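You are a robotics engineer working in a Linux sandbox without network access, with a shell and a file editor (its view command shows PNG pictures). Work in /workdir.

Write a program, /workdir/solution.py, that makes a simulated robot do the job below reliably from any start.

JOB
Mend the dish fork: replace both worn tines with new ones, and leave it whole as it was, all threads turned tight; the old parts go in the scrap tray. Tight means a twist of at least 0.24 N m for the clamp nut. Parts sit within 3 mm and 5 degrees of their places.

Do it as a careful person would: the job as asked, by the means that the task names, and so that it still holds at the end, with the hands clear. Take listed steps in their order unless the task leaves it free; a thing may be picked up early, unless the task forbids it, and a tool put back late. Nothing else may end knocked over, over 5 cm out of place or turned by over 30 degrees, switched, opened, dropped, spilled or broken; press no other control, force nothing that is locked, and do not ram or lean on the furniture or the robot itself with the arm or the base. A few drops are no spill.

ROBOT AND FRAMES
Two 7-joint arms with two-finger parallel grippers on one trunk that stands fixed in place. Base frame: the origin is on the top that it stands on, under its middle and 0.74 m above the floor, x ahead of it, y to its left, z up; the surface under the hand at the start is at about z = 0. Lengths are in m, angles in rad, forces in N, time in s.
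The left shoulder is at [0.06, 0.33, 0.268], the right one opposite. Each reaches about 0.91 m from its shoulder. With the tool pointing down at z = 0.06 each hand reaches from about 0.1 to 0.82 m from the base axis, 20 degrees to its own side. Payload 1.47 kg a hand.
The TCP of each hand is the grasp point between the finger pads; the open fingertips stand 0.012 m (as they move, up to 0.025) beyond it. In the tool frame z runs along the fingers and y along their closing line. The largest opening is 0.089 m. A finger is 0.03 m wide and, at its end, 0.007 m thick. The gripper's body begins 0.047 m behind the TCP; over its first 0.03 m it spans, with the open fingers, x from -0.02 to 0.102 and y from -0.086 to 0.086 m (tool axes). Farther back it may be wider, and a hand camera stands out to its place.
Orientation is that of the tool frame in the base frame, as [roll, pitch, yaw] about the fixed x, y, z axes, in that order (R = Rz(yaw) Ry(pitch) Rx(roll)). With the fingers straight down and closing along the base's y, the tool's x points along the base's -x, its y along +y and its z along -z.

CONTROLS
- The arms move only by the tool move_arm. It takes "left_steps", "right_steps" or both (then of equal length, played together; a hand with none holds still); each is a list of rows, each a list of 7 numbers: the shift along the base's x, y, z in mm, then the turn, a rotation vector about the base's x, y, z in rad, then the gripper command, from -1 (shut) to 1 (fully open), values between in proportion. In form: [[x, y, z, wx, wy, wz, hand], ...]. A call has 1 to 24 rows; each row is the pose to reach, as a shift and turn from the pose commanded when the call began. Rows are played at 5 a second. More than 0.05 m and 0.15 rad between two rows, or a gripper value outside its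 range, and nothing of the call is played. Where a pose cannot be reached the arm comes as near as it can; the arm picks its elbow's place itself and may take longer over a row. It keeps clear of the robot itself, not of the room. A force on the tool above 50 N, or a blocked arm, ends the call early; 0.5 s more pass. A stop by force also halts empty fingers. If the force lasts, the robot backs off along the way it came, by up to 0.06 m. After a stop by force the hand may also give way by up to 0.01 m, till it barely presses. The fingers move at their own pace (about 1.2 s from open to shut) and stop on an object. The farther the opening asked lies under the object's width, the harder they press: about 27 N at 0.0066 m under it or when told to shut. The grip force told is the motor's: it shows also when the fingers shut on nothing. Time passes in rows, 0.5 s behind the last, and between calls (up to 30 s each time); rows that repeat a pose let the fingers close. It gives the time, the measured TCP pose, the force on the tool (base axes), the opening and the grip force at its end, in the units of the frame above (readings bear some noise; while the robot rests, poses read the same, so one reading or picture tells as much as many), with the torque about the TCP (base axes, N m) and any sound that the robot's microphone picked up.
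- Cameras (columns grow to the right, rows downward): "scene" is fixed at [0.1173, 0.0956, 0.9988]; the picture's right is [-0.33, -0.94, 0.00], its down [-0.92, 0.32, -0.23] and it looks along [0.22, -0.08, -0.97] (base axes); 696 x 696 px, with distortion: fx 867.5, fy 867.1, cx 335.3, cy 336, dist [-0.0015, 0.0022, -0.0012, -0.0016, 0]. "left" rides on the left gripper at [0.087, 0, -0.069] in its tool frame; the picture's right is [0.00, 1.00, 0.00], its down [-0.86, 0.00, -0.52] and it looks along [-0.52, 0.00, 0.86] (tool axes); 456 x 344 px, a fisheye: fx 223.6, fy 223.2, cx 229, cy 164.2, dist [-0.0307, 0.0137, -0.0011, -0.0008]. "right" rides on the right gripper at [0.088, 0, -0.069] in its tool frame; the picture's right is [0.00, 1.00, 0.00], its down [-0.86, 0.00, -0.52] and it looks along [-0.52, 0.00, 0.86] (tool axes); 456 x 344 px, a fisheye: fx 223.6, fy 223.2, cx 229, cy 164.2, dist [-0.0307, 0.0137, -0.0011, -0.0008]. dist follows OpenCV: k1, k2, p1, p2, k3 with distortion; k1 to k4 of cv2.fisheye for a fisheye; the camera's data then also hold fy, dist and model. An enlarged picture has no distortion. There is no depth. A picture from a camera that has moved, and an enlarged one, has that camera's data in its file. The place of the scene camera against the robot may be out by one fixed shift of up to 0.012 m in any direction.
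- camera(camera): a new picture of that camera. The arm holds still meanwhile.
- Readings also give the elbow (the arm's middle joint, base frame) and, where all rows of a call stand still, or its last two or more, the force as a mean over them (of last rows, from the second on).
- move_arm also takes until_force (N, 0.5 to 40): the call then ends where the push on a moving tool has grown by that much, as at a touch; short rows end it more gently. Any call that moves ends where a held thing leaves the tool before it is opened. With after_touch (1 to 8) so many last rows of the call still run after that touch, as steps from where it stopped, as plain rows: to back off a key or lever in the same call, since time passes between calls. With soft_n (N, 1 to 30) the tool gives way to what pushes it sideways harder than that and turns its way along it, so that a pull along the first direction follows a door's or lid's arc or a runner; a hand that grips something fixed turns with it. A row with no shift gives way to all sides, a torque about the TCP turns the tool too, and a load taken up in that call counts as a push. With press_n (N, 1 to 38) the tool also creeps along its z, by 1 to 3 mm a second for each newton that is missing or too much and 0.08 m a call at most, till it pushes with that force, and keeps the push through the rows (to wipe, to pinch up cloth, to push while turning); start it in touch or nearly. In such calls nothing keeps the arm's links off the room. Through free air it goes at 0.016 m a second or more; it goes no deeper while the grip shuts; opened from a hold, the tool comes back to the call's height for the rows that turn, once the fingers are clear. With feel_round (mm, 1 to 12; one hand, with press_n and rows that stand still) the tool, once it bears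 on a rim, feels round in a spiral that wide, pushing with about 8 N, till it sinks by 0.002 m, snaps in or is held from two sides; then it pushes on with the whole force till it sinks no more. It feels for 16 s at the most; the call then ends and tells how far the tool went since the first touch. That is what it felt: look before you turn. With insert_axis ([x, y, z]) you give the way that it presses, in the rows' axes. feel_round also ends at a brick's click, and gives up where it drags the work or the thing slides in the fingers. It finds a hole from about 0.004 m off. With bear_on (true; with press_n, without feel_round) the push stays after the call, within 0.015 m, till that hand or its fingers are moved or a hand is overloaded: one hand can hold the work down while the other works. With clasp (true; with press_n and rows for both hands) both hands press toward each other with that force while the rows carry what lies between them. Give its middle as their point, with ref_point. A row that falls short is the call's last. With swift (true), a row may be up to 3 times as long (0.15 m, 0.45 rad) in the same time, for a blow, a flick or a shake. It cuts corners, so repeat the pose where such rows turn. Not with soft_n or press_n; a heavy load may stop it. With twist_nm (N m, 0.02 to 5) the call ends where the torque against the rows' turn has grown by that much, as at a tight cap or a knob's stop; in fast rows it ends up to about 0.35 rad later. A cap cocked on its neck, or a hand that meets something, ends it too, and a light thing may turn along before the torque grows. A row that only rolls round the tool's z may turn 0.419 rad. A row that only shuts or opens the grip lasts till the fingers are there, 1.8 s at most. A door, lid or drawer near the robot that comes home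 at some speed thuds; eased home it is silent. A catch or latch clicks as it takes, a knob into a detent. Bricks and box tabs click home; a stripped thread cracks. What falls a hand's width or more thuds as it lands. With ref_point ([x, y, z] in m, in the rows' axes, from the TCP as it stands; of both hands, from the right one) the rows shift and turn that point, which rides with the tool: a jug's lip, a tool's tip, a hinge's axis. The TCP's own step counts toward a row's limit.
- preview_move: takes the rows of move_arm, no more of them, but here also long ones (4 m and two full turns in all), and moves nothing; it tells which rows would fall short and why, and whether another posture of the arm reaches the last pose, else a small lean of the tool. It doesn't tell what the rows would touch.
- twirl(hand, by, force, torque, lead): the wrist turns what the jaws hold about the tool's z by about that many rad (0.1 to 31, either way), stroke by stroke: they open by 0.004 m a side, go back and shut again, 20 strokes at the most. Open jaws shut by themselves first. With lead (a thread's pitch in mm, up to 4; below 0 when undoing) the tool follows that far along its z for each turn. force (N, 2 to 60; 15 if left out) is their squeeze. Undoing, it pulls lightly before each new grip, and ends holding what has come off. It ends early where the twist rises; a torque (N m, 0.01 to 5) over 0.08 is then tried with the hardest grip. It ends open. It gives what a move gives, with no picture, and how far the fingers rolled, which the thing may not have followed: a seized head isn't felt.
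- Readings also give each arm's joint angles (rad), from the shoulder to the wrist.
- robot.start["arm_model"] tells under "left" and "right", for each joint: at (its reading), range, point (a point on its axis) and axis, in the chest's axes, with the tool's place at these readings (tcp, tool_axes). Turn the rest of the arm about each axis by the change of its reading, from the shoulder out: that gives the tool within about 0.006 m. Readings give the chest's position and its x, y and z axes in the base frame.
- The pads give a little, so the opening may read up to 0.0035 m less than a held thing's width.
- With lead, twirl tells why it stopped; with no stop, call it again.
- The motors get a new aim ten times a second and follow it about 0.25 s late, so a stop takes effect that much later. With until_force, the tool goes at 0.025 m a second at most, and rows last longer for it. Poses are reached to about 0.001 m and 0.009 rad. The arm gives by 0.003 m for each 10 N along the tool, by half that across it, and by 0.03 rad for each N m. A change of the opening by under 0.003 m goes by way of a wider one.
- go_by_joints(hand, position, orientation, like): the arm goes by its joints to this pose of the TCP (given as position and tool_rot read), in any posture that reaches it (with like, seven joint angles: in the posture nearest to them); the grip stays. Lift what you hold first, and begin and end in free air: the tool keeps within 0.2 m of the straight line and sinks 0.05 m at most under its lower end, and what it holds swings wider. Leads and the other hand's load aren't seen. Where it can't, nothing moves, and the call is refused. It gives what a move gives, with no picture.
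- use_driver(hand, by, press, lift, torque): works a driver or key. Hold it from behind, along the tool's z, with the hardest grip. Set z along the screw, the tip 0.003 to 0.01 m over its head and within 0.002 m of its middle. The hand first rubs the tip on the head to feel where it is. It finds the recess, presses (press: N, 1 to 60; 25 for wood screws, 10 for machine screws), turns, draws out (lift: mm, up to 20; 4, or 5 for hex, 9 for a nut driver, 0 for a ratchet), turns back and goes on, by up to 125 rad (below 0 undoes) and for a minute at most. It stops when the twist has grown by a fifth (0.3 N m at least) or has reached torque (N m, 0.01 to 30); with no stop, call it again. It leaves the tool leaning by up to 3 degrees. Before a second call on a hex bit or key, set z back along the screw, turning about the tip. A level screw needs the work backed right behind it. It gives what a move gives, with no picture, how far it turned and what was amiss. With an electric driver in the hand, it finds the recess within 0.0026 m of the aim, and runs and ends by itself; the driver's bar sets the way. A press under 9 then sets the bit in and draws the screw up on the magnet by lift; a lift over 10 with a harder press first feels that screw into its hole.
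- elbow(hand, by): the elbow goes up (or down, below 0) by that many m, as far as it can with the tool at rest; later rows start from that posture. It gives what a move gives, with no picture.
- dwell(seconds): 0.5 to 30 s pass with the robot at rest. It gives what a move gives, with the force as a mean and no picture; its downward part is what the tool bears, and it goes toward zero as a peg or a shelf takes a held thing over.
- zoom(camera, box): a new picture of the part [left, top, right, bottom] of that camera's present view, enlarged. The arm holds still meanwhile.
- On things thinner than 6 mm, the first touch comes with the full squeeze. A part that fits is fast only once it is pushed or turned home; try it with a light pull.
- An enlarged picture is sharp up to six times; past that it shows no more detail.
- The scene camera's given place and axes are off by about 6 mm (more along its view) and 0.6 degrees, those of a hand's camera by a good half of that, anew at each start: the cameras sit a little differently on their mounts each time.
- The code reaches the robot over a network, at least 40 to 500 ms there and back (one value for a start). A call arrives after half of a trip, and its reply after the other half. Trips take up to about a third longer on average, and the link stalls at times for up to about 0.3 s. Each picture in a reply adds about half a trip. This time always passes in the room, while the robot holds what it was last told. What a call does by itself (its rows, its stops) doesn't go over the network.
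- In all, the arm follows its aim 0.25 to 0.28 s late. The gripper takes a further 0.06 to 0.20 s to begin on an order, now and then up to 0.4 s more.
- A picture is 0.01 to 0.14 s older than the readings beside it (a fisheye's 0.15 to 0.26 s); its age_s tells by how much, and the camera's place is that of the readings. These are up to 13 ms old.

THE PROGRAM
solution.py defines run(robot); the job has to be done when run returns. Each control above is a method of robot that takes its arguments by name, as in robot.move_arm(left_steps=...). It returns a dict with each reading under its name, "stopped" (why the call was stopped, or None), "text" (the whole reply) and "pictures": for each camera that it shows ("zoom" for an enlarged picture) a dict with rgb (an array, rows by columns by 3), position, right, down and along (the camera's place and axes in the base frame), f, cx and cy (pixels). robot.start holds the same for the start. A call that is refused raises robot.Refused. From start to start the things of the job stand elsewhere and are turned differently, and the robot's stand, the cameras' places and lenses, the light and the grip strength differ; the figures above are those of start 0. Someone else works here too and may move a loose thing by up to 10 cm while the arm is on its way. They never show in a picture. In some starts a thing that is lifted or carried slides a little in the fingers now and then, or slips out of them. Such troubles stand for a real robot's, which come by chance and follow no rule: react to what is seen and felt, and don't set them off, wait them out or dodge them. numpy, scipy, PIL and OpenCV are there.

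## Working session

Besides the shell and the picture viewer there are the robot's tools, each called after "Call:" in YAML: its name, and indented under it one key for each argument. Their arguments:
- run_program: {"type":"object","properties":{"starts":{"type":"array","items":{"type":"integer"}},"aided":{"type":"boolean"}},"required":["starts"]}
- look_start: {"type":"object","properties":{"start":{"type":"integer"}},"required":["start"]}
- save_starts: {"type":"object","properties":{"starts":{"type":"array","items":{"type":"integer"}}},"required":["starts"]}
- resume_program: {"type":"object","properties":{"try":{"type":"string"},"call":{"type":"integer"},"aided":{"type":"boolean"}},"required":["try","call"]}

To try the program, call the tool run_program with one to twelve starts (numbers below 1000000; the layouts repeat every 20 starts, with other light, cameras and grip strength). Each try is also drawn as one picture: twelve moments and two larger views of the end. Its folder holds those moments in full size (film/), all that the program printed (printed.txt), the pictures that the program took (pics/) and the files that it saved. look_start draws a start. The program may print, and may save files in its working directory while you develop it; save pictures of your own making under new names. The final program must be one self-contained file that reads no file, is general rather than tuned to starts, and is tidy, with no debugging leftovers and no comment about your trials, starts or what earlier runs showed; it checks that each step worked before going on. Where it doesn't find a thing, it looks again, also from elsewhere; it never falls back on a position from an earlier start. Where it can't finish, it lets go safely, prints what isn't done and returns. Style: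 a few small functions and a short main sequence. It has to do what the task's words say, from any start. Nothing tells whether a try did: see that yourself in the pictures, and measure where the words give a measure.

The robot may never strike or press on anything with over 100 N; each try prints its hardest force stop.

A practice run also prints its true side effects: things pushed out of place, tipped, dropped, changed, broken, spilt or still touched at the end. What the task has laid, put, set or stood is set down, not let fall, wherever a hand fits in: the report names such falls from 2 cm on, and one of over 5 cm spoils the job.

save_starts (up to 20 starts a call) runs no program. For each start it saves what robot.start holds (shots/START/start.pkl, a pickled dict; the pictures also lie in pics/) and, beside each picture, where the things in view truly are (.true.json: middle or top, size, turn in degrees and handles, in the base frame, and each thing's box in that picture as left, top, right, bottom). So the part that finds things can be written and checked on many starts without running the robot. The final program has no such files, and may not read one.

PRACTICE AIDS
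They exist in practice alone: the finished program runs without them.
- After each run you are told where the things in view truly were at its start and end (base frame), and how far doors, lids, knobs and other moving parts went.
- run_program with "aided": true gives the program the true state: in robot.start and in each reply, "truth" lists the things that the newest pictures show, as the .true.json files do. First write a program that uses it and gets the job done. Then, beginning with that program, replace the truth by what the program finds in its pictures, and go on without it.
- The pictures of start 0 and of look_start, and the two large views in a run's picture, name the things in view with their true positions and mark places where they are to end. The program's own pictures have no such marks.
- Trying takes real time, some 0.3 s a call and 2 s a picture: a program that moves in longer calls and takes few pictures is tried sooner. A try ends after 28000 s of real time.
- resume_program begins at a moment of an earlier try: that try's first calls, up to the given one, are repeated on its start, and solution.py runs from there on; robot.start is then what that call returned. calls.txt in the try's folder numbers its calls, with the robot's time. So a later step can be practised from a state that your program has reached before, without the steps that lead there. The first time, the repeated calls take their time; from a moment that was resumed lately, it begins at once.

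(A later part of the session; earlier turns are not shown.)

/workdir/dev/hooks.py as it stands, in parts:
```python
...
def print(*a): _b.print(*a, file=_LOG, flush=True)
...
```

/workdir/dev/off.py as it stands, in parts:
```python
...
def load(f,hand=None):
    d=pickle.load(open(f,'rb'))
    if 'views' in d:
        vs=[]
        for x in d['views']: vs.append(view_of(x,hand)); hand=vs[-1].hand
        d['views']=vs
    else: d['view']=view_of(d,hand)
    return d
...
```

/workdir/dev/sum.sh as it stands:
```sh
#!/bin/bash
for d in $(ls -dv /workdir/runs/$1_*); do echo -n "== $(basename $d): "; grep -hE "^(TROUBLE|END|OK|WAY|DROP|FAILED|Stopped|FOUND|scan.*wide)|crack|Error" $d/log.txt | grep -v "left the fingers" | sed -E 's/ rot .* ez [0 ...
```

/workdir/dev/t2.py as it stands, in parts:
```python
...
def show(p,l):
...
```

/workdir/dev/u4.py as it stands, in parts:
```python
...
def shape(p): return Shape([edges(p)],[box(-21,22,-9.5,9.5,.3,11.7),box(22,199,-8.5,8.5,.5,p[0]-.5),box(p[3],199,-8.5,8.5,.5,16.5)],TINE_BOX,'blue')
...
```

Call:
run_program:
  starts: [206,210,212,200,201,203,204,205,208,216,217,213]

```text
start 206: the program ran to its end; ended at 905 s after 299 calls; force stops 0; side effects: none; picture: runs/025_start206/film.png
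truly, at the start (base frame, m): new tine middle [0.367, 0.022, 0.009], turned -82.0 degrees; new tine middle [0.458, 0.048, 0.009], turned 109.0 degrees; fork hood middle [0.296, -0.1, 0.065], turned -90.0 degrees; worn tine middle [0.27, -0.011, 0.053], turned -90.0 degrees; worn tine middle [0.322, -0.011, 0.053], turned -90.0 degrees; scrap tray top [0.333, 0.253, 0.004], turned -97.0 degrees; leaflet middle [0.625, -0.03, 0.133], turned -90.0 degrees; scrap tray middle [0.333, 0.253, 0.015], turned -97.0 degrees; stop pin middle [0.416, -0.45, 0.011], turned 90.0 degrees; stop pin middle [0.361, -0.45, 0.011], turned 90.0 degrees
truly, at the end (base frame, m): new tine middle [0.27, -0.012, 0.053], turned -90.0 degrees; new tine middle [0.323, -0.011, 0.053], turned -90.0 degrees; clamp plate middle [0.297, -0.101, 0.062], turned -90.0 degrees; clamp nut middle [0.296, -0.1, 0.075], turned 68.0 degrees; fork hood middle [0.296, -0.1, 0.065], turned -90.0 degrees; worn tine middle [0.334, 0.276, 0.013], turned -7.0 degrees; worn tine middle [0.329, 0.231, 0.01], turned -8.0 degrees; scrap tray top [0.333, 0.253, 0.004], turned -97.0 degrees; leaflet middle [0.625, -0.03, 0.133], turned -90.0 degrees

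start 210: the program ran to its end; ended at 825 s after 263 calls; force stops 0; side effects: none; picture: runs/025_start210/film.png
truly, at the start (base frame, m): new tine middle [0.136, 0.047, 0.009], turned 77.0 degrees; new tine middle [0.424, 0.031, 0.009], turned -75.0 degrees; fork hood middle [0.296, -0.1, 0.065], turned -90.0 degrees; worn tine middle [0.27, -0.011, 0.053], turned -90.0 degrees; worn tine middle [0.322, -0.011, 0.053], turned -90.0 degrees; scrap tray top [0.305, 0.257, 0.004], turned -85.0 degrees; leaflet middle [0.603, -0.048, 0.133], turned -89.0 degrees; scrap tray middle [0.305, 0.257, 0.015], turned -85.0 degrees
truly, at the end (base frame, m): new tine middle [0.271, -0.01, 0.053], turned -90.0 degrees; new tine middle [0.322, -0.012, 0.053], turned -90.0 degrees; fork hood middle [0.296, -0.1, 0.065], turned -90.0 degrees; worn tine middle [0.301, 0.278, 0.013], turned 5.0 degrees; worn tine middle [0.305, 0.234, 0.013], turned 5.0 degrees; scrap tray top [0.305, 0.257, 0.004], turned -85.0 degrees; leaflet middle [0.603, -0.048, 0.133], turned -89.0 degrees

start 212: the program ran to its end; ended at 748 s after 225 calls; force stops 0; side effects: none; picture: runs/025_start212/film.png
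truly, at the start (base frame, m): new tine middle [0.374, 0.006, 0.009], turned -96.0 degrees; new tine middle [0.448, -0.016, 0.009], turned -89.0 degrees; fork hood middle [0.296, -0.1, 0.065], turned -90.0 degrees; worn tine middle [0.27, -0.011, 0.053], turned -90.0 degrees; worn tine middle [0.322, -0.011, 0.053], turned -90.0 degrees; scrap tray top [0.336, 0.217, 0.004], turned -87.0 degrees; scrap tray middle [0.336, 0.217, 0.015], turned -87.0 degrees; leaflet middle [0.606, -0.025, 0.133], turned -86.0 degrees; stop pin middle [0.361, -0.45, 0.011], turned 90.0 degrees
truly, at the end (base frame, m): new tine middle [0.27, -0.011, 0.053], turned -90.0 degrees; new tine middle [0.322, -0.011, 0.053], turned -90.0 degrees; fork hood middle [0.296, -0.1, 0.065], turned -90.0 degrees; worn tine middle [0.332, 0.238, 0.013], turned 3.0 degrees; worn tine middle [0.335, 0.194, 0.013], turned 3.0 degrees; scrap tray top [0.336, 0.217, 0.004], turned -87.0 degrees; leaflet middle [0.606, -0.025, 0.133], turned -86.0 degrees; scrap tray middle [0.336, 0.217, 0.015], turned -87.0 degrees

start 200: the program ran to its end; ended at 774 s after 226 calls; force stops 0; side effects: none; picture: runs/025_start200/film.png
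truly, at the start (base frame, m): new tine middle [0.381, 0.048, 0.009], turned -82.0 degrees; new tine middle [0.437, 0.018, 0.009], turned 87.0 degrees; fork hood middle [0.296, -0.1, 0.065], turned -90.0 degrees; worn tine middle [0.27, -0.011, 0.053], turned -90.0 degrees; worn tine middle [0.322, -0.011, 0.053], turned -90.0 degrees; scrap tray top [0.356, 0.259, 0.004], turned -86.0 degrees; scrap tray middle [0.356, 0.259, 0.015], turned -86.0 degrees; leaflet middle [0.625, -0.03, 0.133], turned -90.0 degrees
truly, at the end (base frame, m): new tine middle [0.27, -0.012, 0.053], turned -90.0 degrees; new tine middle [0.322, -0.011, 0.053], turned -90.0 degrees; fork hood middle [0.296, -0.1, 0.065], turned -90.0 degrees; worn tine middle [0.352, 0.281, 0.013], turned 4.0 degrees; worn tine middle [0.355, 0.237, 0.013], turned 5.0 degrees; scrap tray top [0.356, 0.259, 0.004], turned -86.0 degrees; leaflet middle [0.625, -0.03, 0.133], turned -90.0 degrees

start 201: the program ran to its end; ended at 853 s after 280 calls; force stops 1, the hardest at 50 N; side effects: none; picture: runs/025_start201/film.png
truly, at the start (base frame, m): new tine middle [0.381, 0.01, 0.009], turned -70.0 degrees; new tine middle [0.463, 0.003, 0.009], turned -91.0 degrees; fork hood middle [0.296, -0.1, 0.065], turned -90.0 degrees; worn tine middle [0.27, -0.011, 0.053], turned -90.0 degrees; worn tine middle [0.322, -0.011, 0.053], turned -90.0 degrees; scrap tray top [0.303, 0.266, 0.004], turned -103.0 degrees; scrap tray middle [0.303, 0.266, 0.015], turned -103.0 degrees; leaflet middle [0.619, 0.011, 0.133], turned -90.0 degrees
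truly, at the end (base frame, m): new tine middle [0.271, -0.011, 0.053], turned -91.0 degrees; new tine middle [0.323, -0.011, 0.053], turned -90.0 degrees; clamp plate middle [0.295, -0.099, 0.062], turned -90.0 degrees; clamp nut middle [0.296, -0.1, 0.075], turned 32.0 degrees; fork hood middle [0.296, -0.1, 0.065], turned -90.0 degrees; worn tine middle [0.306, 0.288, 0.013], turned -13.0 degrees; worn tine middle [0.297, 0.245, 0.013], turned -13.0 degrees; scrap tray top [0.303, 0.266, 0.004], turned -103.0 degrees; leaflet middle [0.619, 0.011, 0.133], turned -90.0 degrees

start 203: the program ran to its end; ended at 840 s after 241 calls; force stops 0; side effects: none; picture: runs/025_start203/film.png
truly, at the start (base frame, m): new tine middle [0.369, 0.033, 0.009], turned -88.0 degrees; new tine middle [0.434, 0.056, 0.009], turned -89.0 degrees; fork hood middle [0.296, -0.1, 0.065], turned -90.0 degrees; worn tine middle [0.27, -0.011, 0.053], turned -90.0 degrees; worn tine middle [0.322, -0.011, 0.053], turned -90.0 degrees; scrap tray top [0.327, 0.318, 0.004], turned -77.0 degrees; leaflet middle [0.588, -0.07, 0.133], turned -90.0 degrees; scrap tray middle [0.327, 0.318, 0.015], turned -77.0 degrees; stop pin middle [0.416, -0.45, 0.011], turned 90.0 degrees; stop pin middle [0.361, -0.45, 0.011], turned 90.0 degrees
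truly, at the end (base frame, m): new tine middle [0.27, -0.011, 0.053], turned -90.0 degrees; new tine middle [0.321, -0.011, 0.053], turned -90.0 degrees; fork hood middle [0.296, -0.1, 0.065], turned -90.0 degrees; worn tine middle [0.321, 0.34, 0.013], turned 13.0 degrees; worn tine middle [0.329, 0.295, 0.013], turned 13.0 degrees; scrap tray top [0.327, 0.318, 0.004], turned -77.0 degrees; leaflet middle [0.588, -0.07, 0.133], turned -90.0 degrees

start 204: the program ran to its end; ended at 749 s after 225 calls; force stops 0; side effects: none; picture: runs/025_start204/film.png
truly, at the start (base frame, m): new tine middle [0.376, 0.225, 0.009], turned -97.0 degrees; new tine middle [0.449, 0.039, 0.009], turned -86.0 degrees; fork hood middle [0.296, 0.1, 0.065], turned -90.0 degrees; worn tine middle [0.27, 0.189, 0.053], turned -90.0 degrees; worn tine middle [0.322, 0.189, 0.053], turned -90.0 degrees; scrap tray top [0.253, 0.506, 0.004], turned -71.0 degrees; leaflet middle [0.616, 0.184, 0.133], turned -89.0 degrees; scrap tray middle [0.253, 0.506, 0.015], turned -71.0 degrees; yellow lane button middle [0.271, 0.754, 0.024], turned -90.0 degrees; red lane button middle [0.221, 0.754, 0.024], turned -90.0 degrees; blue lane button middle [0.321, 0.806, 0.024], turned -90.0 degrees; white lane button middle [0.271, 0.806, 0.024], turned -90.0 degrees; button holder middle [0.246, 0.78, 0.012], turned -90.0 degrees; black lane button middle [0.171, 0.754, 0.024], turned -90.0 degrees; stop pin middle [0.416, -0.25, 0.011], turned 90.0 degrees; orange lane button middle [0.221, 0.806, 0.024], turned -90.0 degrees
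truly, at the end (base frame, m): new tine middle [0.271, 0.189, 0.053], turned -90.0 degrees; new tine middle [0.323, 0.19, 0.053], turned -90.0 degrees; fork hood middle [0.296, 0.1, 0.065], turned -90.0 degrees; worn tine middle [0.258, 0.484, 0.013], turned 19.0 degrees; worn tine middle [0.244, 0.527, 0.013], turned 19.0 degrees; scrap tray top [0.253, 0.506, 0.004], turned -71.0 degrees; leaflet middle [0.616, 0.184, 0.133], turned -89.0 degrees

start 205: the program ran to its end; ended at 841 s after 252 calls; force stops 0; side effects: none; picture: runs/025_start205/film.png
truly, at the start (base frame, m): new tine middle [0.397, 0.176, 0.009], turned -88.0 degrees; new tine middle [0.458, 0.253, 0.009], turned 95.0 degrees; fork hood middle [0.296, 0.1, 0.065], turned -90.0 degrees; worn tine middle [0.27, 0.189, 0.053], turned -90.0 degrees; worn tine middle [0.322, 0.189, 0.053], turned -90.0 degrees; scrap tray top [0.263, 0.464, 0.004], turned -77.0 degrees; leaflet middle [0.604, 0.143, 0.133], turned -91.0 degrees; scrap tray middle [0.263, 0.464, 0.015], turned -77.0 degrees; stop pin middle [0.416, -0.25, 0.011], turned 90.0 degrees; stop pin middle [0.361, -0.25, 0.011], turned 90.0 degrees; thumb nut middle [0.416, -0.31, 0.009], turned 90.0 degrees; thumb nut middle [0.356, -0.31, 0.009], turned 90.0 degrees
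truly, at the end (base frame, m): new tine middle [0.27, 0.189, 0.053], turned -90.0 degrees; new tine middle [0.322, 0.189, 0.053], turned -90.0 degrees; fork hood middle [0.296, 0.1, 0.065], turned -90.0 degrees; worn tine middle [0.266, 0.442, 0.013], turned 13.0 degrees; worn tine middle [0.258, 0.486, 0.013], turned 13.0 degrees; scrap tray top [0.263, 0.464, 0.004], turned -77.0 degrees; leaflet middle [0.604, 0.143, 0.133], turned -91.0 degrees

start 208: the program ran to its end; ended at 832 s after 254 calls; force stops 0; side effects: none; picture: runs/025_start208/film.png
truly, at the start (base frame, m): new tine middle [0.375, 0.275, 0.009], turned -91.0 degrees; new tine middle [0.429, 0.317, 0.009], turned -93.0 degrees; fork hood middle [0.296, 0.2, 0.065], turned -90.0 degrees; worn tine middle [0.27, 0.289, 0.053], turned -90.0 degrees; worn tine middle [0.322, 0.289, 0.053], turned -90.0 degrees; scrap tray top [0.246, 0.57, 0.004], turned -58.0 degrees; leaflet middle [0.603, 0.249, 0.133], turned -94.0 degrees; stop pin middle [0.361, -0.15, 0.011], turned 90.0 degrees; stop pin middle [0.416, -0.15, 0.011], turned 90.0 degrees; scrap tray middle [0.246, 0.57, 0.015], turned -58.0 degrees; thumb nut middle [0.356, -0.21, 0.009], turned 90.0 degrees; thumb nut middle [0.416, -0.21, 0.009], turned 90.0 degrees
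truly, at the end (base frame, m): new tine middle [0.271, 0.289, 0.053], turned -90.0 degrees; new tine middle [0.323, 0.29, 0.053], turned -91.0 degrees; clamp plate middle [0.296, 0.2, 0.062], turned -92.0 degrees; clamp nut middle [0.296, 0.2, 0.075], turned 32.0 degrees; fork hood middle [0.296, 0.2, 0.065], turned -90.0 degrees; worn tine middle [0.256, 0.552, 0.013], turned 32.0 degrees; worn tine middle [0.235, 0.588, 0.013], turned 32.0 degrees; scrap tray top [0.246, 0.57, 0.004], turned -58.0 degrees; leaflet middle [0.603, 0.249, 0.133], turned -94.0 degrees

start 216: the program ran to its end; ended at 847 s after 278 calls; force stops 0; side effects: none; picture: runs/025_start216/film.png
truly, at the start (base frame, m): new tine middle [0.376, 0.162, 0.009], turned -84.0 degrees; new tine middle [0.465, 0.152, 0.009], turned -86.0 degrees; fork hood middle [0.296, 0.1, 0.065], turned -90.0 degrees; worn tine middle [0.27, 0.189, 0.053], turned -90.0 degrees; worn tine middle [0.322, 0.189, 0.053], turned -90.0 degrees; scrap tray top [0.264, 0.488, 0.004], turned -75.0 degrees; leaflet middle [0.597, 0.152, 0.133], turned -91.0 degrees; scrap tray middle [0.264, 0.488, 0.015], turned -75.0 degrees
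truly, at the end (base frame, m): new tine middle [0.269, 0.188, 0.053], turned -89.0 degrees; new tine middle [0.322, 0.189, 0.053], turned -89.0 degrees; clamp plate middle [0.296, 0.101, 0.062], turned -90.0 degrees; fork hood middle [0.296, 0.1, 0.065], turned -90.0 degrees; worn tine middle [0.27, 0.467, 0.013], turned 16.0 degrees; worn tine middle [0.255, 0.508, 0.013], turned 15.0 degrees; scrap tray top [0.264, 0.488, 0.004], turned -75.0 degrees; leaflet middle [0.597, 0.152, 0.133], turned -91.0 degrees

start 217: the program ran to its end; ended at 947 s after 313 calls; force stops 0; side effects: none; picture: runs/025_start217/film.png
truly, at the start (base frame, m): new tine middle [0.403, 0.301, 0.009], turned 93.0 degrees; new tine middle [0.479, 0.335, 0.009], turned 95.0 degrees; fork hood middle [0.296, 0.2, 0.065], turned -90.0 degrees; worn tine middle [0.27, 0.289, 0.053], turned -90.0 degrees; worn tine middle [0.322, 0.289, 0.053], turned -90.0 degrees; scrap tray top [0.237, 0.507, 0.004], turned -91.0 degrees; scrap tray middle [0.237, 0.507, 0.015], turned -91.0 degrees; stop pin middle [0.416, -0.15, 0.011], turned 90.0 degrees; leaflet middle [0.616, 0.29, 0.133], turned -91.0 degrees; stop pin middle [0.361, -0.15, 0.011], turned 90.0 degrees; thumb nut middle [0.416, -0.21, 0.009], turned 90.0 degrees; thumb nut middle [0.356, -0.21, 0.009], turned 90.0 degrees
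truly, at the end (base frame, m): new tine middle [0.272, 0.288, 0.053], turned -91.0 degrees; new tine middle [0.325, 0.289, 0.053], turned -92.0 degrees; clamp nut middle [0.296, 0.2, 0.075], turned 37.0 degrees; fork hood middle [0.296, 0.2, 0.065], turned -90.0 degrees; worn tine middle [0.235, 0.485, 0.013], turned -1.0 degrees; worn tine middle [0.236, 0.529, 0.013], turned -1.0 degrees; scrap tray top [0.237, 0.507, 0.004], turned -91.0 degrees; leaflet middle [0.616, 0.29, 0.133], turned -91.0 degrees; scrap tray middle [0.237, 0.507, 0.015], turned -91.0 degrees

start 213: the program ran to its end; ended at 791 s after 255 calls; force stops 0; side effects: none; picture: runs/025_start213/film.png
truly, at the start (base frame, m): new tine middle [0.382, 0.179, 0.009], turned 104.0 degrees; new tine middle [0.463, 0.115, 0.009], turned -85.0 degrees; fork hood middle [0.296, 0.0, 0.065], turned -90.0 degrees; worn tine middle [0.27, 0.089, 0.053], turned -90.0 degrees; worn tine middle [0.322, 0.089, 0.053], turned -90.0 degrees; scrap tray top [0.367, 0.411, 0.004], turned -74.0 degrees; leaflet middle [0.615, 0.077, 0.133], turned -90.0 degrees; scrap tray middle [0.367, 0.411, 0.015], turned -74.0 degrees; yellow lane button middle [0.271, 0.654, 0.024], turned -90.0 degrees; blue lane button middle [0.321, 0.706, 0.024], turned -90.0 degrees; red lane button middle [0.221, 0.654, 0.024], turned -90.0 degrees; white lane button middle [0.271, 0.706, 0.024], turned -90.0 degrees; button holder middle [0.246, 0.68, 0.012], turned -90.0 degrees; orange lane button middle [0.221, 0.706, 0.024], turned -90.0 degrees; black lane button middle [0.171, 0.654, 0.024], turned -90.0 degrees; stop pin middle [0.416, -0.35, 0.011], turned 90.0 degrees
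truly, at the end (base frame, m): new tine middle [0.271, 0.089, 0.053], turned -90.0 degrees; new tine middle [0.323, 0.089, 0.053], turned -90.0 degrees; clamp plate middle [0.297, 0.0, 0.062], turned -90.0 degrees; clamp nut middle [0.296, 0.0, 0.075], turned -144.0 degrees; fork hood middle [0.296, 0.0, 0.065], turned -90.0 degrees; worn tine middle [0.361, 0.433, 0.013], turned 16.0 degrees; worn tine middle [0.374, 0.389, 0.013], turned 16.0 degrees; scrap tray top [0.367, 0.411, 0.004], turned -74.0 degrees; leaflet middle [0.615, 0.077, 0.133], turned -90.0 degrees
```

```bash
cd /workdir; dev/sum.sh 025 70; for d in runs/025_*; do echo -n "$(basename $d | cut -c10-): "; grep -o "heard: [a-z ]*" $d/log.txt | sed 's/heard: //' | tr '\n' ',' ; grep -h "^OK nut" $d/log.txt | tr '\n' ' '; done; echo; grep -n -B8 -A6 "50 N\|too high\|above" runs/025_start201/log.txt | sed -E 's/ rot .* o / o /; s/ q \[.*ez [0-9.]+//' | cut -c1-260 | head -40
```

```text
== 025_start200: ok|ok|ok|ok|ok|END 774 real 1388|
== 025_start201: F 17 [166 -88 28] tilt 0 s0.84|ok|ok|ok|ok|ok|END 853 real 1551|
== 025_start203: ok|ok|ok|ok|ok|END 840 real 1428|
== 025_start204: ok|ok|ok|ok|ok|END 749 real 1333|
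== 025_start205: ok|ok|ok|w57|F 58 [419 -130 10] tilt 0 s0.82|ok|ok|END 841 real 1489|
== 025_start206: F 28 [341 -34 29] tilt 167 s0.75|WAY|F 39 [253 -12 38] tilt 16 s0.90|ok|ok|ok|ok|ok|END 905 real 1550|
== 025_start208: F 43 [270 351 54] tilt 0 s0.97|T 44 new tine sits 62.3 mm out of place|ok|ok|ok|ok|ok|END 832 real 1498|
== 025_start210: ok|ok|ok|ok|ok|END 826 real 1503|
== 025_start212: ok|ok|ok|ok|ok|END 748 real 1372|
== 025_start213: T 28 scrap tray is not where it was seen|ok|T 51 new tine stopped 18 mm short|ok|ok|ok|ok|END 791 real 1413|
== 025_start216: T 43 new tine stopped 16 mm short|ok|F 50 [412 220 8] tilt 0 s0.82|T 55 new tine stopped 17 mm short|ok|ok|ok|ok|END 847 real 1523|
== 025_start217: T 39 fingers met something on way to new tine|F 40 [431 359 8] tilt 0 s0.80|ok|T 51 new tine stopped 16 mm short|T 54 new tine stopped 17 mm short|T 57 new tine stopped 17 mm short|T 60 new tine stopped 16 mm short|T 63 new tine stopped 14 mm short|T 66 new tine stopped 17 mm short|ok|ok|ok|ok|END 947 real 1663|
200: pop,snap,OK nut z 67.5 201: pop,snap,OK nut z 66.6 203: pop,snap,OK nut z 67.3 204: pop,snap,OK nut z 67.0 205: pop,snap,OK nut z 67.1 206: pop,snap,OK nut z 67.2 208: pop,snap,OK nut z 66.8 210: pop,snap,OK nut z 67.1 212: pop,snap,OK nut z 67.0 213: pop,snap,OK nut z 66.2 216: pop,snap,OK nut z 67.3 217: pop,snap,OK nut z 68.0 
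44-    #29 80s move l [ 296.4 -100.1   88.6] o 55.4 g 27 F [-0.1, 1.3, -0.3] Tz 0.0  
45-    #30 82s move l [ 297.4 -100.   117.5] o 55.4 g 27 F [1.1, 0.3, -0.5] Tz 0.02  ['heard: pop']
46-set_down hood [sim 82 real 177]
47-    #31 84s move l [ 297.4 -101.   165. ] o 55.4 g 27 F [-0.4, -1.2, -0.4] Tz 0.0  
48-    #32 87s move l [157.8 -79.3 166.4] o 55.4 g 27 F [0.2, -1.0, -0.4] Tz -0.01  
49-    #33 88s move l [155.6 -79.8  78.7] o 55.4 g 27 F [-0.5, 0.0, -1.1] Tz 0.04  
50-  fit 14 HOOD (154.8,-80.1,26.9 yaw 89.9 up [-0. -0.  1.]) share 0.98 d [-0.28 -0.31 -0.22 -0.   -0.   -0.07] cpu 0.2
51-  fit 15 HOOD (154.8,-80.0,26.9 yaw 89.9 up [0. 0. 1.]) share 0.97 d [-0.33 -0.29 -0.21  0.04  0.1  -0.06] cpu 0.5
52:    #35 90s move l [155.7 -80.4  73.1] o 63.5 g 0 F [-0.2, -0.9, 0.0] Tz 0.0  ['stops so far: 1, the hardest at 50 N', 'stopped in row 3 (left hand): the force on the tool passed its limit at 50 N (the readings are from after the stop); the commanded pose i
53-TROUBLE 16 the hood has left the fingers
54:    #38 93s move l [156.5 -80.6 101.8] o 55.1 g 27 F [-1.0, 0.9, -0.8] Tz 0.01 {'until_force': 15} ['stops so far: 1, the hardest at 50 N']
55-set_aside hood [sim 93 real 205]
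56-search hood [sim 93 real 205]
57:    #39 94s move l [156.6 -80.7 137.7] o 55.1 g 28 F [0.2, 0.4, -0.2] Tz 0.06  ['stops so far: 1, the hardest at 50 N']
58:    #40 100s move l [159.3 -79.8 209.8] o 88.5 g 0 F [0.4, -0.5, 0.3] Tz -0.01  ['stops so far: 1, the hardest at 50 N']
59:    #42 103s move l [ 220.2 -120.1  209.9] o 88.5 g 0 F [-0.2, 0.6, 0.3] Tz 0.01  ['stops so far: 1, the hardest at 50 N']
60:    #44 107s move l [220.7 -60.9 209.4] o 88.5 g 0 F [0.0, -0.2, 0.9] Tz 0.03  ['stops so far: 1, the hardest at 50 N']
61:    #46 112s move l [160.1 -79.7 210.8] o 88.5 g 0 F [0.1, 0.2, -0.2] Tz 0.04  ['stops so far: 1, the hardest at 50 N']
62-scan 17 close HOOD [166. -87.  29.]
63-  refine [157. -82.  44.] up [ 0.01 -0.07  1.  ] 0.20
64-  refine [166. -88.  28.] up [0. 0. 1.] 0.83
65-  refine [166. -88.  28.] up [0. 0. 1.] 0.84
66-  refine [166. -88.  28.] up [ 0.  0. -1.] 0.59
67-  refine [166. -88.  28.] up [ 0.  0. -1.] 0.57
68-  refine [166. -88.  28.] up [0. 0. 1.] 0.83
69-  refine [166. -88.  28.] up [0. 0. 1.] 0.83
70-  refine [172. -87.  39.] up [-0.07  0.19 -0.98] 0.36
71-  refine [166. -87.  29.] up [ 1. -0. -0.] 0.54
72-  refine [166. -88.  28.] up [-1. -0. -0.] 0.50
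73-  refine [166. -87.  29.] up [-1.  0.  0.] 0.55
74-  refine [166. -87.  49.] up [ 0.03  0.   -1.  ] 0.45
75-FOUND 17 [166. -88.  28.] tilt 0 s0.84
76:    #48 132s move l [165.8 -87.3 137.7] o 71.5 g 0 F [-0.2, 0.5, -0.1] Tz 0.03  ['stops so far: 1, the hardest at 50 N']
77:    #49 133s move l [166.5 -87.3 110.1] o 71.5 g 0 F [-0.1, 0.4, -0.3] Tz 0.02  ['stops so far: 1, the hardest at 50 N']
78-  fit 18 HOOD (165.9,-88.0,0.0 yaw 87.7 up [0. 0. 1.]) share 0.92 d [-0.18 -0.36  0.    0.    0.    0.06] cpu 0.3
79-close_on hood [sim 133 real 273]
80:    #51 136s move l [164.  -88.8  71.8] o 71.5 g 0 F [0.1, 0.6, 0.7] Tz -0.01  ['stops so far: 1, the hardest at 50 N']
81:    #52 137s move l [165.1 -88.6  72.8] o 71.5 g 0 F [-0.6, 0.2, -0.3] Tz 0.04  ['stops so far: 1, the hardest at 50 N']
82:    #53 138s move l [166.3 -88.2  73.7] o 71.5 g 0 F [0.3, -0.7, -0.2] Tz 0.0  ['stops so far: 1, the hardest at 50 N']
83:    #54 140s move l [166.4 -87.8  52.7] o 71.5 g 0 F [0.0, -0.2, 0.1] Tz 0.06 {'until_force': 5} ['stops so far: 1, the hardest at 50 N']
```

```bash
cd /workdir && cat > dev/show.sh <<'EOF'
#!/bin/bash
# show.sh run pattern before after
grep -B$3 -A$4 -m${5:-1} -E "$2" /workdir/runs/$1/log.txt | grep -v "^  refine" | sed -E "s/ q \[.*ez [0-9.]+//; s/ Tz [-0-9.]+//; s/ cpu [0-9.]+//; s/ +/ /g; s/stopped in row/row/; s/\(left hand\): the force on the tool changed/touch/; s/'stops so far[^']*'//; s/move l //; s/-0\.000/0/g; s/0\.000/0/g" | cut -c1-${6:-170}
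EOF
chmod +x dev/show.sh; grep -h "MOUNT" runs/025_*/log.txt | cut -c1-70; dev/show.sh 025_start208 "^FOUND 43" 38 0; echo; grep -E "^OK|fit [0-9]+ NEW" runs/025_start217/log.txt | cut -c1-140 | tail -n 26
```

```text
  MOUNT fork (295.9,-99.8,0.0 yaw 90.0 up [0. 0. 1.]) 0.81
  MOUNT fork (296.0,-100.0,0.0 yaw 90.0 up [0. 0. 1.]) 0.82
  MOUNT fork (295.9,-99.8,0.0 yaw 90.1 up [0. 0. 1.]) 0.8
  MOUNT fork (296.0,100.1,0.0 yaw 90.0 up [0. 0. 1.]) 0.82
  MOUNT fork (296.0,100.1,0.0 yaw 90.1 up [0. 0. 1.]) 0.81
  MOUNT fork (296.0,-100.0,0.0 yaw 90.0 up [0. 0. 1.]) 0.8
  MOUNT fork (295.8,200.1,0.0 yaw 89.9 up [0. 0. 1.]) 0.85
  MOUNT fork (296.0,-99.8,0.0 yaw 89.9 up [0. 0. 1.]) 0.74
  MOUNT fork (295.9,-99.7,0.0 yaw 90.1 up [0. 0. 1.]) 0.74
  MOUNT fork (296.0,0.0,0.0 yaw 89.9 up [0. 0. 1.]) 0.85
  MOUNT fork (295.9,100.2,0.0 yaw 90.0 up [0. 0. 1.]) 0.81
  MOUNT fork (295.7,199.9,0.0 yaw 89.9 up [0. 0. 1.]) 0.83
 #125 417s [373.7 256.3 46.6] rot 0.004 0 -1.590 o 33.4 g 0 F [-0.2, -0.7, -0.6] 
 #126 418s [374.2 256.3 46.4] rot 0.004 0 -1.581 o 33.4 g 0 F [0.5, -0.4, 0.0] 
 #127 420s [375.2 256.7 26.3] rot 0.004 0 -1.581 o 33.4 g 0 F [0.7, 0.5, 0.1] {'until_force': 5} 
 #128 422s [374.8 256.4 26.1] rot 0.004 0 -1.581 o 20.1 g 24 F [-0.3, 0.6, -0.1] 
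 #129 424s [374.4 255.7 53.3] rot -0.002 0.002 -1.583 o 20.1 g 24 F [-0.8, 0.1, 0.3] 
set_down new tine [sim 424 real 756]
 #130 426s [374.9 254.7 139.4] rot -0.004 0.002 -1.583 o 20.1 g 24 F [0.2, 0.4, 0.4] 
 #131 427s [270.2 271.9 139. ] rot 0.005 0 -1.566 o 20.1 g 24 F [-0.5, 0.1, -0.6] 
 #132 429s [271.1 271. 111.8] rot 0.005 0.002 -1.566 o 20.1 g 24 F [0.4, -0.6, -0.2] 
 fit 39 NEW_TINE (271.1,199.2,85.3 yaw 89.8 up [ 0. -0. 1.]) share 0.60 d [ 0.32 -1.19 -0.23 0. 0. -0.16]
 fit 40 NEW_TINE (270.9,199.8,79.2 yaw 89.8 up [0.08 0. 1. ]) share 0.58 d [ 0.13 -0.56 -6.37 4.37 0.05 -0.18]
 #134 431s [269.9 272.2 93.6] rot 0.005 0.002 -1.566 o 20.1 g 24 F [0.4, -0.7, -1.3] 
 #135 434s [270.1 272.1 70.2] rot 0.006 0.007 -1.564 o 20.1 g 24 F [-0.3, 0.2, 1.7] {'until_force': 4.0} 
 down new tine short -1.6
 #136 436s [269.5 271.6 68.6] rot 0.006 -0.005 -1.564 o 32.8 g 0 F [-0.1, -0.7, -0.1] 
 #137 437s [269.7 272.2 128.5] rot 0.004 0 -1.564 o 32.8 g 0 F [-0.4, 0.0, -0.2] 
 fit 41 NEW_TINE (270.0,198.9,45.0 yaw 89.9 up [-0. 0. 1.]) share 0.54 d [ 0.26 -1.21 0. 0. 0. 0.01]
 fit 42 NEW_TINE (270.1,377.1,45.0 yaw -90.0 up [-0. 0. 1.]) share 0.36 d [ 0.09 -1.01 0. -0. -0. 0.09]
search new tine [sim 437 real 792]
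 #139 440s [270.7 272.5 138.5] rot 0.004 0 -1.564 o 32.8 g 0 F [0.0, -1.0, -0.6] 
 #140 441s [279.8 178.8 210.9] rot -0.001 -0.003 -1.763 o 88.6 g 0 F [0.7, 0.0, 0.1] 
 #142 445s [340.1 281. 210.5] rot -0.002 -0.003 -0.195 o 88.1 g 0 F [0.0, 0.5, 0.0] 
 #144 449s [319.6 360.1 209.7] rot 0.002 0 1.380 o 89.0 g 0 F [-0.5, -0.8, -0.9] 
 #145 450s elbo l [319.3 360.5 209.5] rot 0.002 0.002 1.379 o 88.4 g 0 F [0.2, -0.1, -1.0] {'by': 0.3} ['left hand out of reach, approached as far as the arm can: row 1']
 #147 455s [320.1 219.9 209.9] rot 0 0.002 -0.977 o 88.4 g 0 F [0.3, 0.0, 0.6] 
scan 43 close NEW_TINE [269. 351. 53.]
FOUND 43 [270. 351. 54.] tilt 0 s0.97

  fit 44 NEW_TINE (269.3,199.7,86.1 yaw 90.0 up [-0.01  0.    1.  ]) share 0.99 d [-0.25 -0.01  0.3  -0.46 -0.07  0.1 ] cpu 0.5
  fit 45 NEW_TINE (269.9,199.8,45.0 yaw 89.6 up [-0. -0.  1.]) share 0.96 d [ 0.17 -0.16 -0.    0.   -0.   -0.33] cpu 0.4
  fit 46 NEW_TINE (271.2,377.7,45.0 yaw -90.4 up [-0. -0.  1.]) share 0.65 d [ 1.19 -0.21 -0.   -0.    0.   -0.34] cpu 0.4
OK new tine 0.7 0.3
  fit 47 NEW_TINE (486.8,245.5,0.0 yaw 95.1 up [0. 0. 1.]) share 0.64 d [ 0.25 -0.73  0.    0.    0.    0.09] cpu 0.5
  fit 48 NEW_TINE (471.1,422.8,-0.0 yaw -84.9 up [0. 0. 1.]) share 1.00 d [-0.05 -0.73 -0.    0.    0.    0.1 ] cpu 0.5
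  fit 49 NEW_TINE (320.1,199.4,84.8 yaw 90.0 up [-0. -0.  1.]) share 0.99 d [-0.53  0.21  0.09 -0.    0.    0.09] cpu 0.3
  fit 50 NEW_TINE (320.1,199.2,85.0 yaw 90.0 up [-0.01 -0.    1.  ]) share 1.00 d [-0.52  0.06  0.29 -0.61 -0.08  0.11] cpu 0.5
  fit 52 NEW_TINE (320.7,199.9,85.5 yaw 89.5 up [0. 0. 1.]) share 0.99 d [ 0.04 -0.01 -0.04 -0.   -0.    0.02] cpu 0.3
  fit 53 NEW_TINE (320.7,199.8,85.7 yaw 89.5 up [-0.01  0.    1.  ]) share 0.99 d [ 0.05 -0.15  0.16 -0.54 -0.08 -0.  ] cpu 0.5
  fit 55 NEW_TINE (322.6,199.5,84.9 yaw 90.0 up [-0. -0.  1.]) share 0.99 d [-0.09  0.02 -0.08  0.   -0.   -0.05] cpu 0.3
  fit 56 NEW_TINE (322.7,199.4,85.0 yaw 89.9 up [-0.01 -0.01  1.  ]) share 0.99 d [-0.08 -0.08  0.02 -0.45 -0.15 -0.08] cpu 0.5
  fit 58 NEW_TINE (321.4,200.0,85.3 yaw 90.0 up [-0. -0.  1.]) share 0.99 d [ 0.06 -0.03  0.12 -0.   -0.    0.02] cpu 0.3
  fit 59 NEW_TINE (321.4,199.9,85.4 yaw 90.0 up [-0.01 -0.    1.  ]) share 0.99 d [ 0.09 -0.15  0.24 -0.54 -0.27  0.01] cpu 0.5
  fit 61 NEW_TINE (321.4,200.7,85.4 yaw 90.0 up [0.01 0.   1.  ]) share 0.99 d [ 0.03 -0.   -0.04 -0.   -0.    0.02] cpu 0.2
  fit 62 NEW_TINE (321.4,200.6,85.5 yaw 90.0 up [-0. -0.  1.]) share 0.99 d [ 0.06 -0.1   0.12 -0.44 -0.14  0.02] cpu 0.5
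  fit 64 NEW_TINE (320.9,199.8,85.7 yaw 89.9 up [-0. -0.  1.]) share 0.99 d [-0.02  0.02  0.05  0.   -0.   -0.02] cpu 0.3
  fit 65 NEW_TINE (321.0,199.6,85.9 yaw 89.9 up [-0.01 -0.    1.  ]) share 0.99 d [-0.   -0.13  0.18 -0.57 -0.15 -0.03] cpu 0.5
  fit 67 NEW_TINE (321.8,199.5,85.6 yaw 90.0 up [0. 0. 1.]) share 0.99 d [ 0.01 -0.02  0.02 -0.   -0.    0.01] cpu 0.3
  fit 68 NEW_TINE (321.9,199.4,85.7 yaw 90.0 up [-0. -0.  1.]) share 0.99 d [ 0.03 -0.13  0.11 -0.49 -0.15  0.01] cpu 0.5
  fit 69 NEW_TINE (322.6,200.6,45.0 yaw 89.9 up [-0. -0.  1.]) share 0.92 d [ 0.99  0.28 -0.    0.   -0.   -0.07] cpu 0.3
  fit 70 NEW_TINE (323.0,378.6,45.0 yaw -90.1 up [-0. -0.  1.]) share 0.63 d [ 1.14  0.23 -0.   -0.    0.   -0.04] cpu 0.4
OK new tine 1.2 0.1
OK clamp plate 0.8 0.1
OK nut z 68.0
OK hood 0.4 0.1
```

```bash
cd /workdir && python - <<'EOF'
import cv2,numpy as np
a=[cv2.imread(f'runs/025_start201/trouble_016_{c}.jpg') for c in ('left','scene')]
b=[cv2.imread(f'runs/025_start217/trouble_051_{c}.jpg') for c in ('left',)]
h=344; ims=[cv2.resize(x,(int(x.shape[1]*h/x.shape[0]),h)) for x in a+b]
cv2.imwrite('tmp/m.jpg',np.hstack(ims))
EOF
```

```text
(no output)
```

View /workdir/tmp/m.jpg

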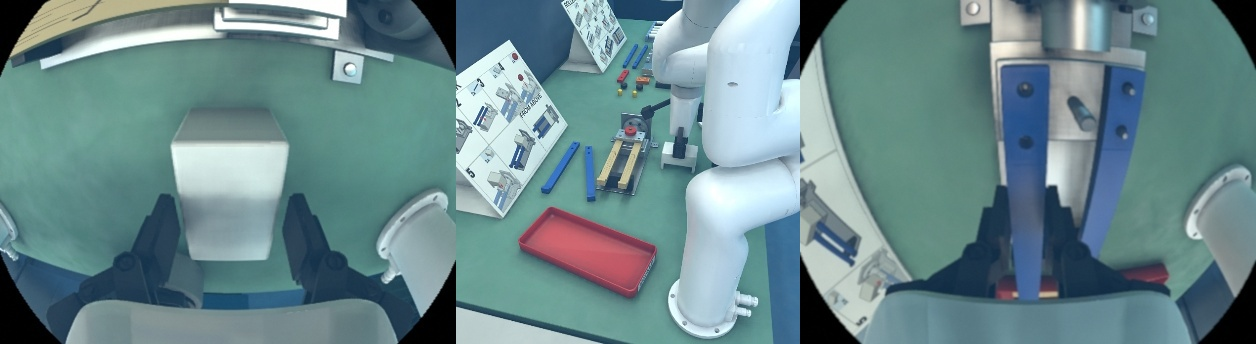

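```bash
cd /workdir && dev/show.sh 025_start217 "^TROUBLE 66" 62 12 1 120 | grep -v "fit [0-9]\|^fit new\|^set_down" | cut -c1-110 | sed -E 's/ o [0-9.]+ g [0-9]+//'; dev/show.sh 025_start208 "^ *fit 39 " 22 0 | grep "fit"
```

```text
 #187 577s [321.2 256.5 141.1] rot -0.002 -0.001 -1.569 F [0.3, 0.6, -0.6] 
 #188 578s [320.2 255.8 111.6] rot 0.004 -0.002 -1.569 F [0.8, -0.4, -0.3] 
 #190 581s [322.7 256.9 92.5] rot 0.004 -0.002 -1.569 F [-0.2, -0.4, -0.2] 
 #191 582s [322.8 256.8 92.7] rot 0.004 -0.002 -1.569 F [1.0, 0.1, -0.6] 
 #192 583s [321.7 256.2 93.4] rot 0.004 -0.002 -1.569 F [0.0, 0.9, -1.3] 
 #193 585s [321.7 256.2 88.4] rot 0.004 -0.002 -1.569 F [0.2, 1.1, -0.6] {'until_force': 4.0} ['ro
TROUBLE 51 the new tine stopped 16 mm short of its place
 #196 588s [321.7 256.1 118.9] rot 0.002 0.004 -1.578 F [0.8, 0.6, -1.3] {'until_force': 15} 
 #197 589s [321.4 256.2 112.7] rot 0 0.004 -1.578 F [0.3, 0.4, -0.8] 
 #199 592s [321.6 256. 93.7] rot 0 0.004 -1.578 F [-0.4, 0.0, -0.5] 
 #200 593s [321.6 255.9 93.5] rot 0 0.003 -1.569 F [-0.1, 0.9, -1.1] 
 #201 594s [321.5 256. 88.6] rot 0 0.003 -1.569 F [0.1, 0.6, -0.7] {'until_force': 4.0} ['row 4 to
TROUBLE 54 the new tine stopped 17 mm short of its place
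 #204 597s [322.1 256. 117.9] rot 0.002 0.002 -1.569 F [0.3, -0.8, -0.8] {'until_force': 15} 
 #205 598s [322.7 256. 111.6] rot 0.008 -0.005 -1.569 F [-0.1, -0.2, -0.1] 
 #207 601s [321.9 256. 94. ] rot 0.008 -0.005 -1.569 F [0.0, -0.4, -0.7] 
 #208 603s [322.2 256.1 88.8] rot 0.008 -0.005 -1.569 F [-0.6, 0.8, -0.3] {'until_force': 4.0} ['r
TROUBLE 57 the new tine stopped 17 mm short of its place
 #211 606s [321.5 256.3 117.8] rot 0.004 0 -1.569 F [1.0, -0.5, -0.7] {'until_force': 15} 
 #212 607s [321.5 256.4 112.2] rot 0.004 0 -1.569 F [0.1, -0.7, -1.4] 
 #214 610s [323.2 256.4 93.1] rot 0.004 0 -1.569 F [0.8, 0.1, -0.7] 
 #215 611s [323.3 256.3 93.3] rot 0.004 0 -1.569 F [0.2, -0.9, -1.0] 
 #216 612s [321.5 256.5 94.1] rot 0.004 0 -1.569 F [-0.3, 0.7, -1.6] 
 #217 613s [321.7 256.5 94.2] rot 0.004 0 -1.569 F [-0.3, 0.5, 0.1] 
 #218 615s [322.5 256.6 88.2] rot 0.004 0 -1.569 F [0.3, -0.7, -0.5] {'until_force': 4.0} ['row 5 
TROUBLE 60 the new tine stopped 16 mm short of its place
 #221 618s [322.1 256.9 118.9] rot 0.002 0.007 -1.569 F [-0.4, 0.2, -0.4] {'until_force': 15} 
 #222 619s [321.5 256.9 112.7] rot 0.002 0.007 -1.569 F [-0.5, -0.8, -0.1] 
 #224 621s [321.6 257.1 93. ] rot 0.004 0.002 -1.576 F [-0.6, 0.2, -0.9] 
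 #225 623s [320.8 256.4 94.1] rot 0.002 0.003 -1.574 F [-0.7, 0.8, -0.4] 
 #226 624s [321.7 255.5 93.7] rot 0.002 0.003 -1.574 F [0.5, -0.3, -0.3] 
 #227 625s [321.6 255.5 93.7] rot 0.002 0.003 -1.574 F [-0.1, -0.2, 0.0] 
 #228 626s [321.2 256.5 94.6] rot 0.006 -0.002 -1.571 F [0.8, -0.1, 0.0] 
 #229 628s [321.2 256.3 86.4] rot 0.006 -0.002 -1.571 F [1.1, 0.3, -0.9] {'until_force': 4.0} ['ro
TROUBLE 63 the new tine stopped 14 mm short of its place
 #232 631s [320.9 256.4 116.7] rot 0.006 -0.002 -1.571 F [0.2, -0.3, -0.7] {'until_force': 15} 
 #233 632s [321.1 256.2 112.5] rot 0.006 -0.002 -1.571 F [0.4, 0.1, -0.1] 
 #235 635s [321.8 255.9 94.5] rot 0.006 -0.002 -1.571 F [-0.4, 0.6, 0.2] 
 #236 636s [322.6 256.3 93.6] rot 0.006 -0.002 -1.571 F [-0.7, 0.8, -1.0] 
 #237 638s [322.3 255.7 89.3] rot 0.006 0 -1.571 F [0.4, 1.1, 0.1] {'until_force': 4.0} ['row 4 to
TROUBLE 66 the new tine stopped 17 mm short of its place
 #240 641s [322. 255.4 119.4] rot 0.002 0.005 -1.569 F [0.5, -0.1, -0.2] {'until_force': 15} 
 #241 642s [322. 255.8 112.8] rot 0.002 0.005 -1.569 F [0.5, -0.1, -0.4] 
 #243 644s [321.7 256.4 93.2] rot 0.002 0.005 -1.569 F [0.0, 0.4, -0.6] 
 #244 648s [322.8 257.1 72.4] rot 0.002 0.002 -1.571 F [-0.5, 0.2, 0.4] {'until_force': 4.0} ['row
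 down new tine short 0.4
 #245 649s [322.8 257. 72.3] rot 0.002 0.002 -1.571 F [-0.5, 0.4, -1.0] 
 #246 651s [322.3 257.3 131.6] rot 0.002 0.002 -1.571 F [0.1, -0.2, -0.3] 
 fit 35 WORN_TINE (332.2,598.6,4.0 yaw -148.4 up [ 0. -0. 1.]) share 0.95 d [-1.32 0.84 0. 0. -0. 0.08]
 fit 36 WORN_TINE (180.5,505.4,4.0 yaw 31.6 up [ 0. -0. 1.]) share 0.54 d [-1.21 0.55 0. -0. 0. 0.13]
fit new tine [sim 405 real 724]
 fit 37 NEW_TINE (373.4,185.7,0.0 yaw 89.1 up [0. 0. 1.]) share 0.95 d [-1.65 -0.4 0. 0. 0. 0.31]
 fit 38 NEW_TINE (376.0,363.8,-0.0 yaw -90.8 up [0. 0. 1.]) share 0.42 d [-2.83 -0.32 -0. 0. 0. 0.43]
 fit 39 NEW_TINE (271.1,199.2,85.3 yaw 89.8 up [ 0. -0. 1.]) share 0.60 d [ 0.32 -1.19 -0.23 0. 0. -0.16]
```

```bash
cd /workdir/dev && cat > v3.py <<'EOF'
import pickle,glob,collections,numpy as np,sys
D=collections.defaultdict(list)
for run in sorted(sum((glob.glob(f'/workdir/runs/{r}_*') for r in sys.argv[1:]),[])):
    prev=None
    for f in sorted(glob.glob(run+'/fit_*.pkl')):
        d=pickle.load(open(f,'rb'))
        if d['shape']=='FORK': continue
        key=(d['shape'],'held' if d['held'] and d['shape']!='TRAY' else 'free'); pic=d['picture']['rgb'].tobytes()[:4000]
        if prev==pic: 
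            if d['share']>D[key][-1][0]: D[key][-1]=(d['share'],f[-20:-13].strip('t_ar')+':'+f[-7:-4])
        else: D[key].append((d['share'],f[-20:-13].strip('t_ar')+':'+f[-7:-4]))
        prev=pic
for k,v in sorted(D.items()):
    v.sort(); print(k,len(v),'med %.2f'%v[len(v)//2][0],' '.join(f'{s:.2f}({n})' for s,n in v[:11] if s<0.85))
EOF
python v3.py 024 025
```

```text
('HOOD', 'free') 149 med 0.99 
('HOOD', 'held') 109 med 0.94 0.53(start10:091)
('NEW_TINE', 'free') 100 med 0.90 0.32(start21:048) 0.54(start20:041) 0.79(start20:054) 0.80(start21:042) 0.80(start11:040) 0.81(start11:040) 0.82(start21:045) 0.83(start10:052) 0.83(start10:063) 0.84(start11:040) 0.84(start21:043)
('NEW_TINE', 'held') 59 med 0.97 0.60(start20:039)
('NUT', 'free') 95 med 0.99 0.04(start20:055) 0.76(start20:063) 0.77(start20:066) 0.80(start21:063)
('NUT', 'held') 47 med 0.95 0.70(start11:061)
('PLATE', 'free') 95 med 0.99 
('PLATE', 'held') 47 med 0.99 
('TRAY', 'free') 48 med 0.87 0.22(start21:027) 0.47(start11:027) 0.77(start10:037) 0.81(start21:034) 0.81(start20:025) 0.83(start20:027) 0.83(start10:034) 0.83(start11:029) 0.84(start11:027) 0.84(start21:032) 0.84(start21:029)
('WORN_TINE', 'free') 96 med 0.96 0.74(start10:040) 0.79(start21:030) 0.83(start10:035) 0.83(start11:025) 0.84(start20:034)
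('WORN_TINE', 'held') 46 med 0.99 0.81(start10:038)
```

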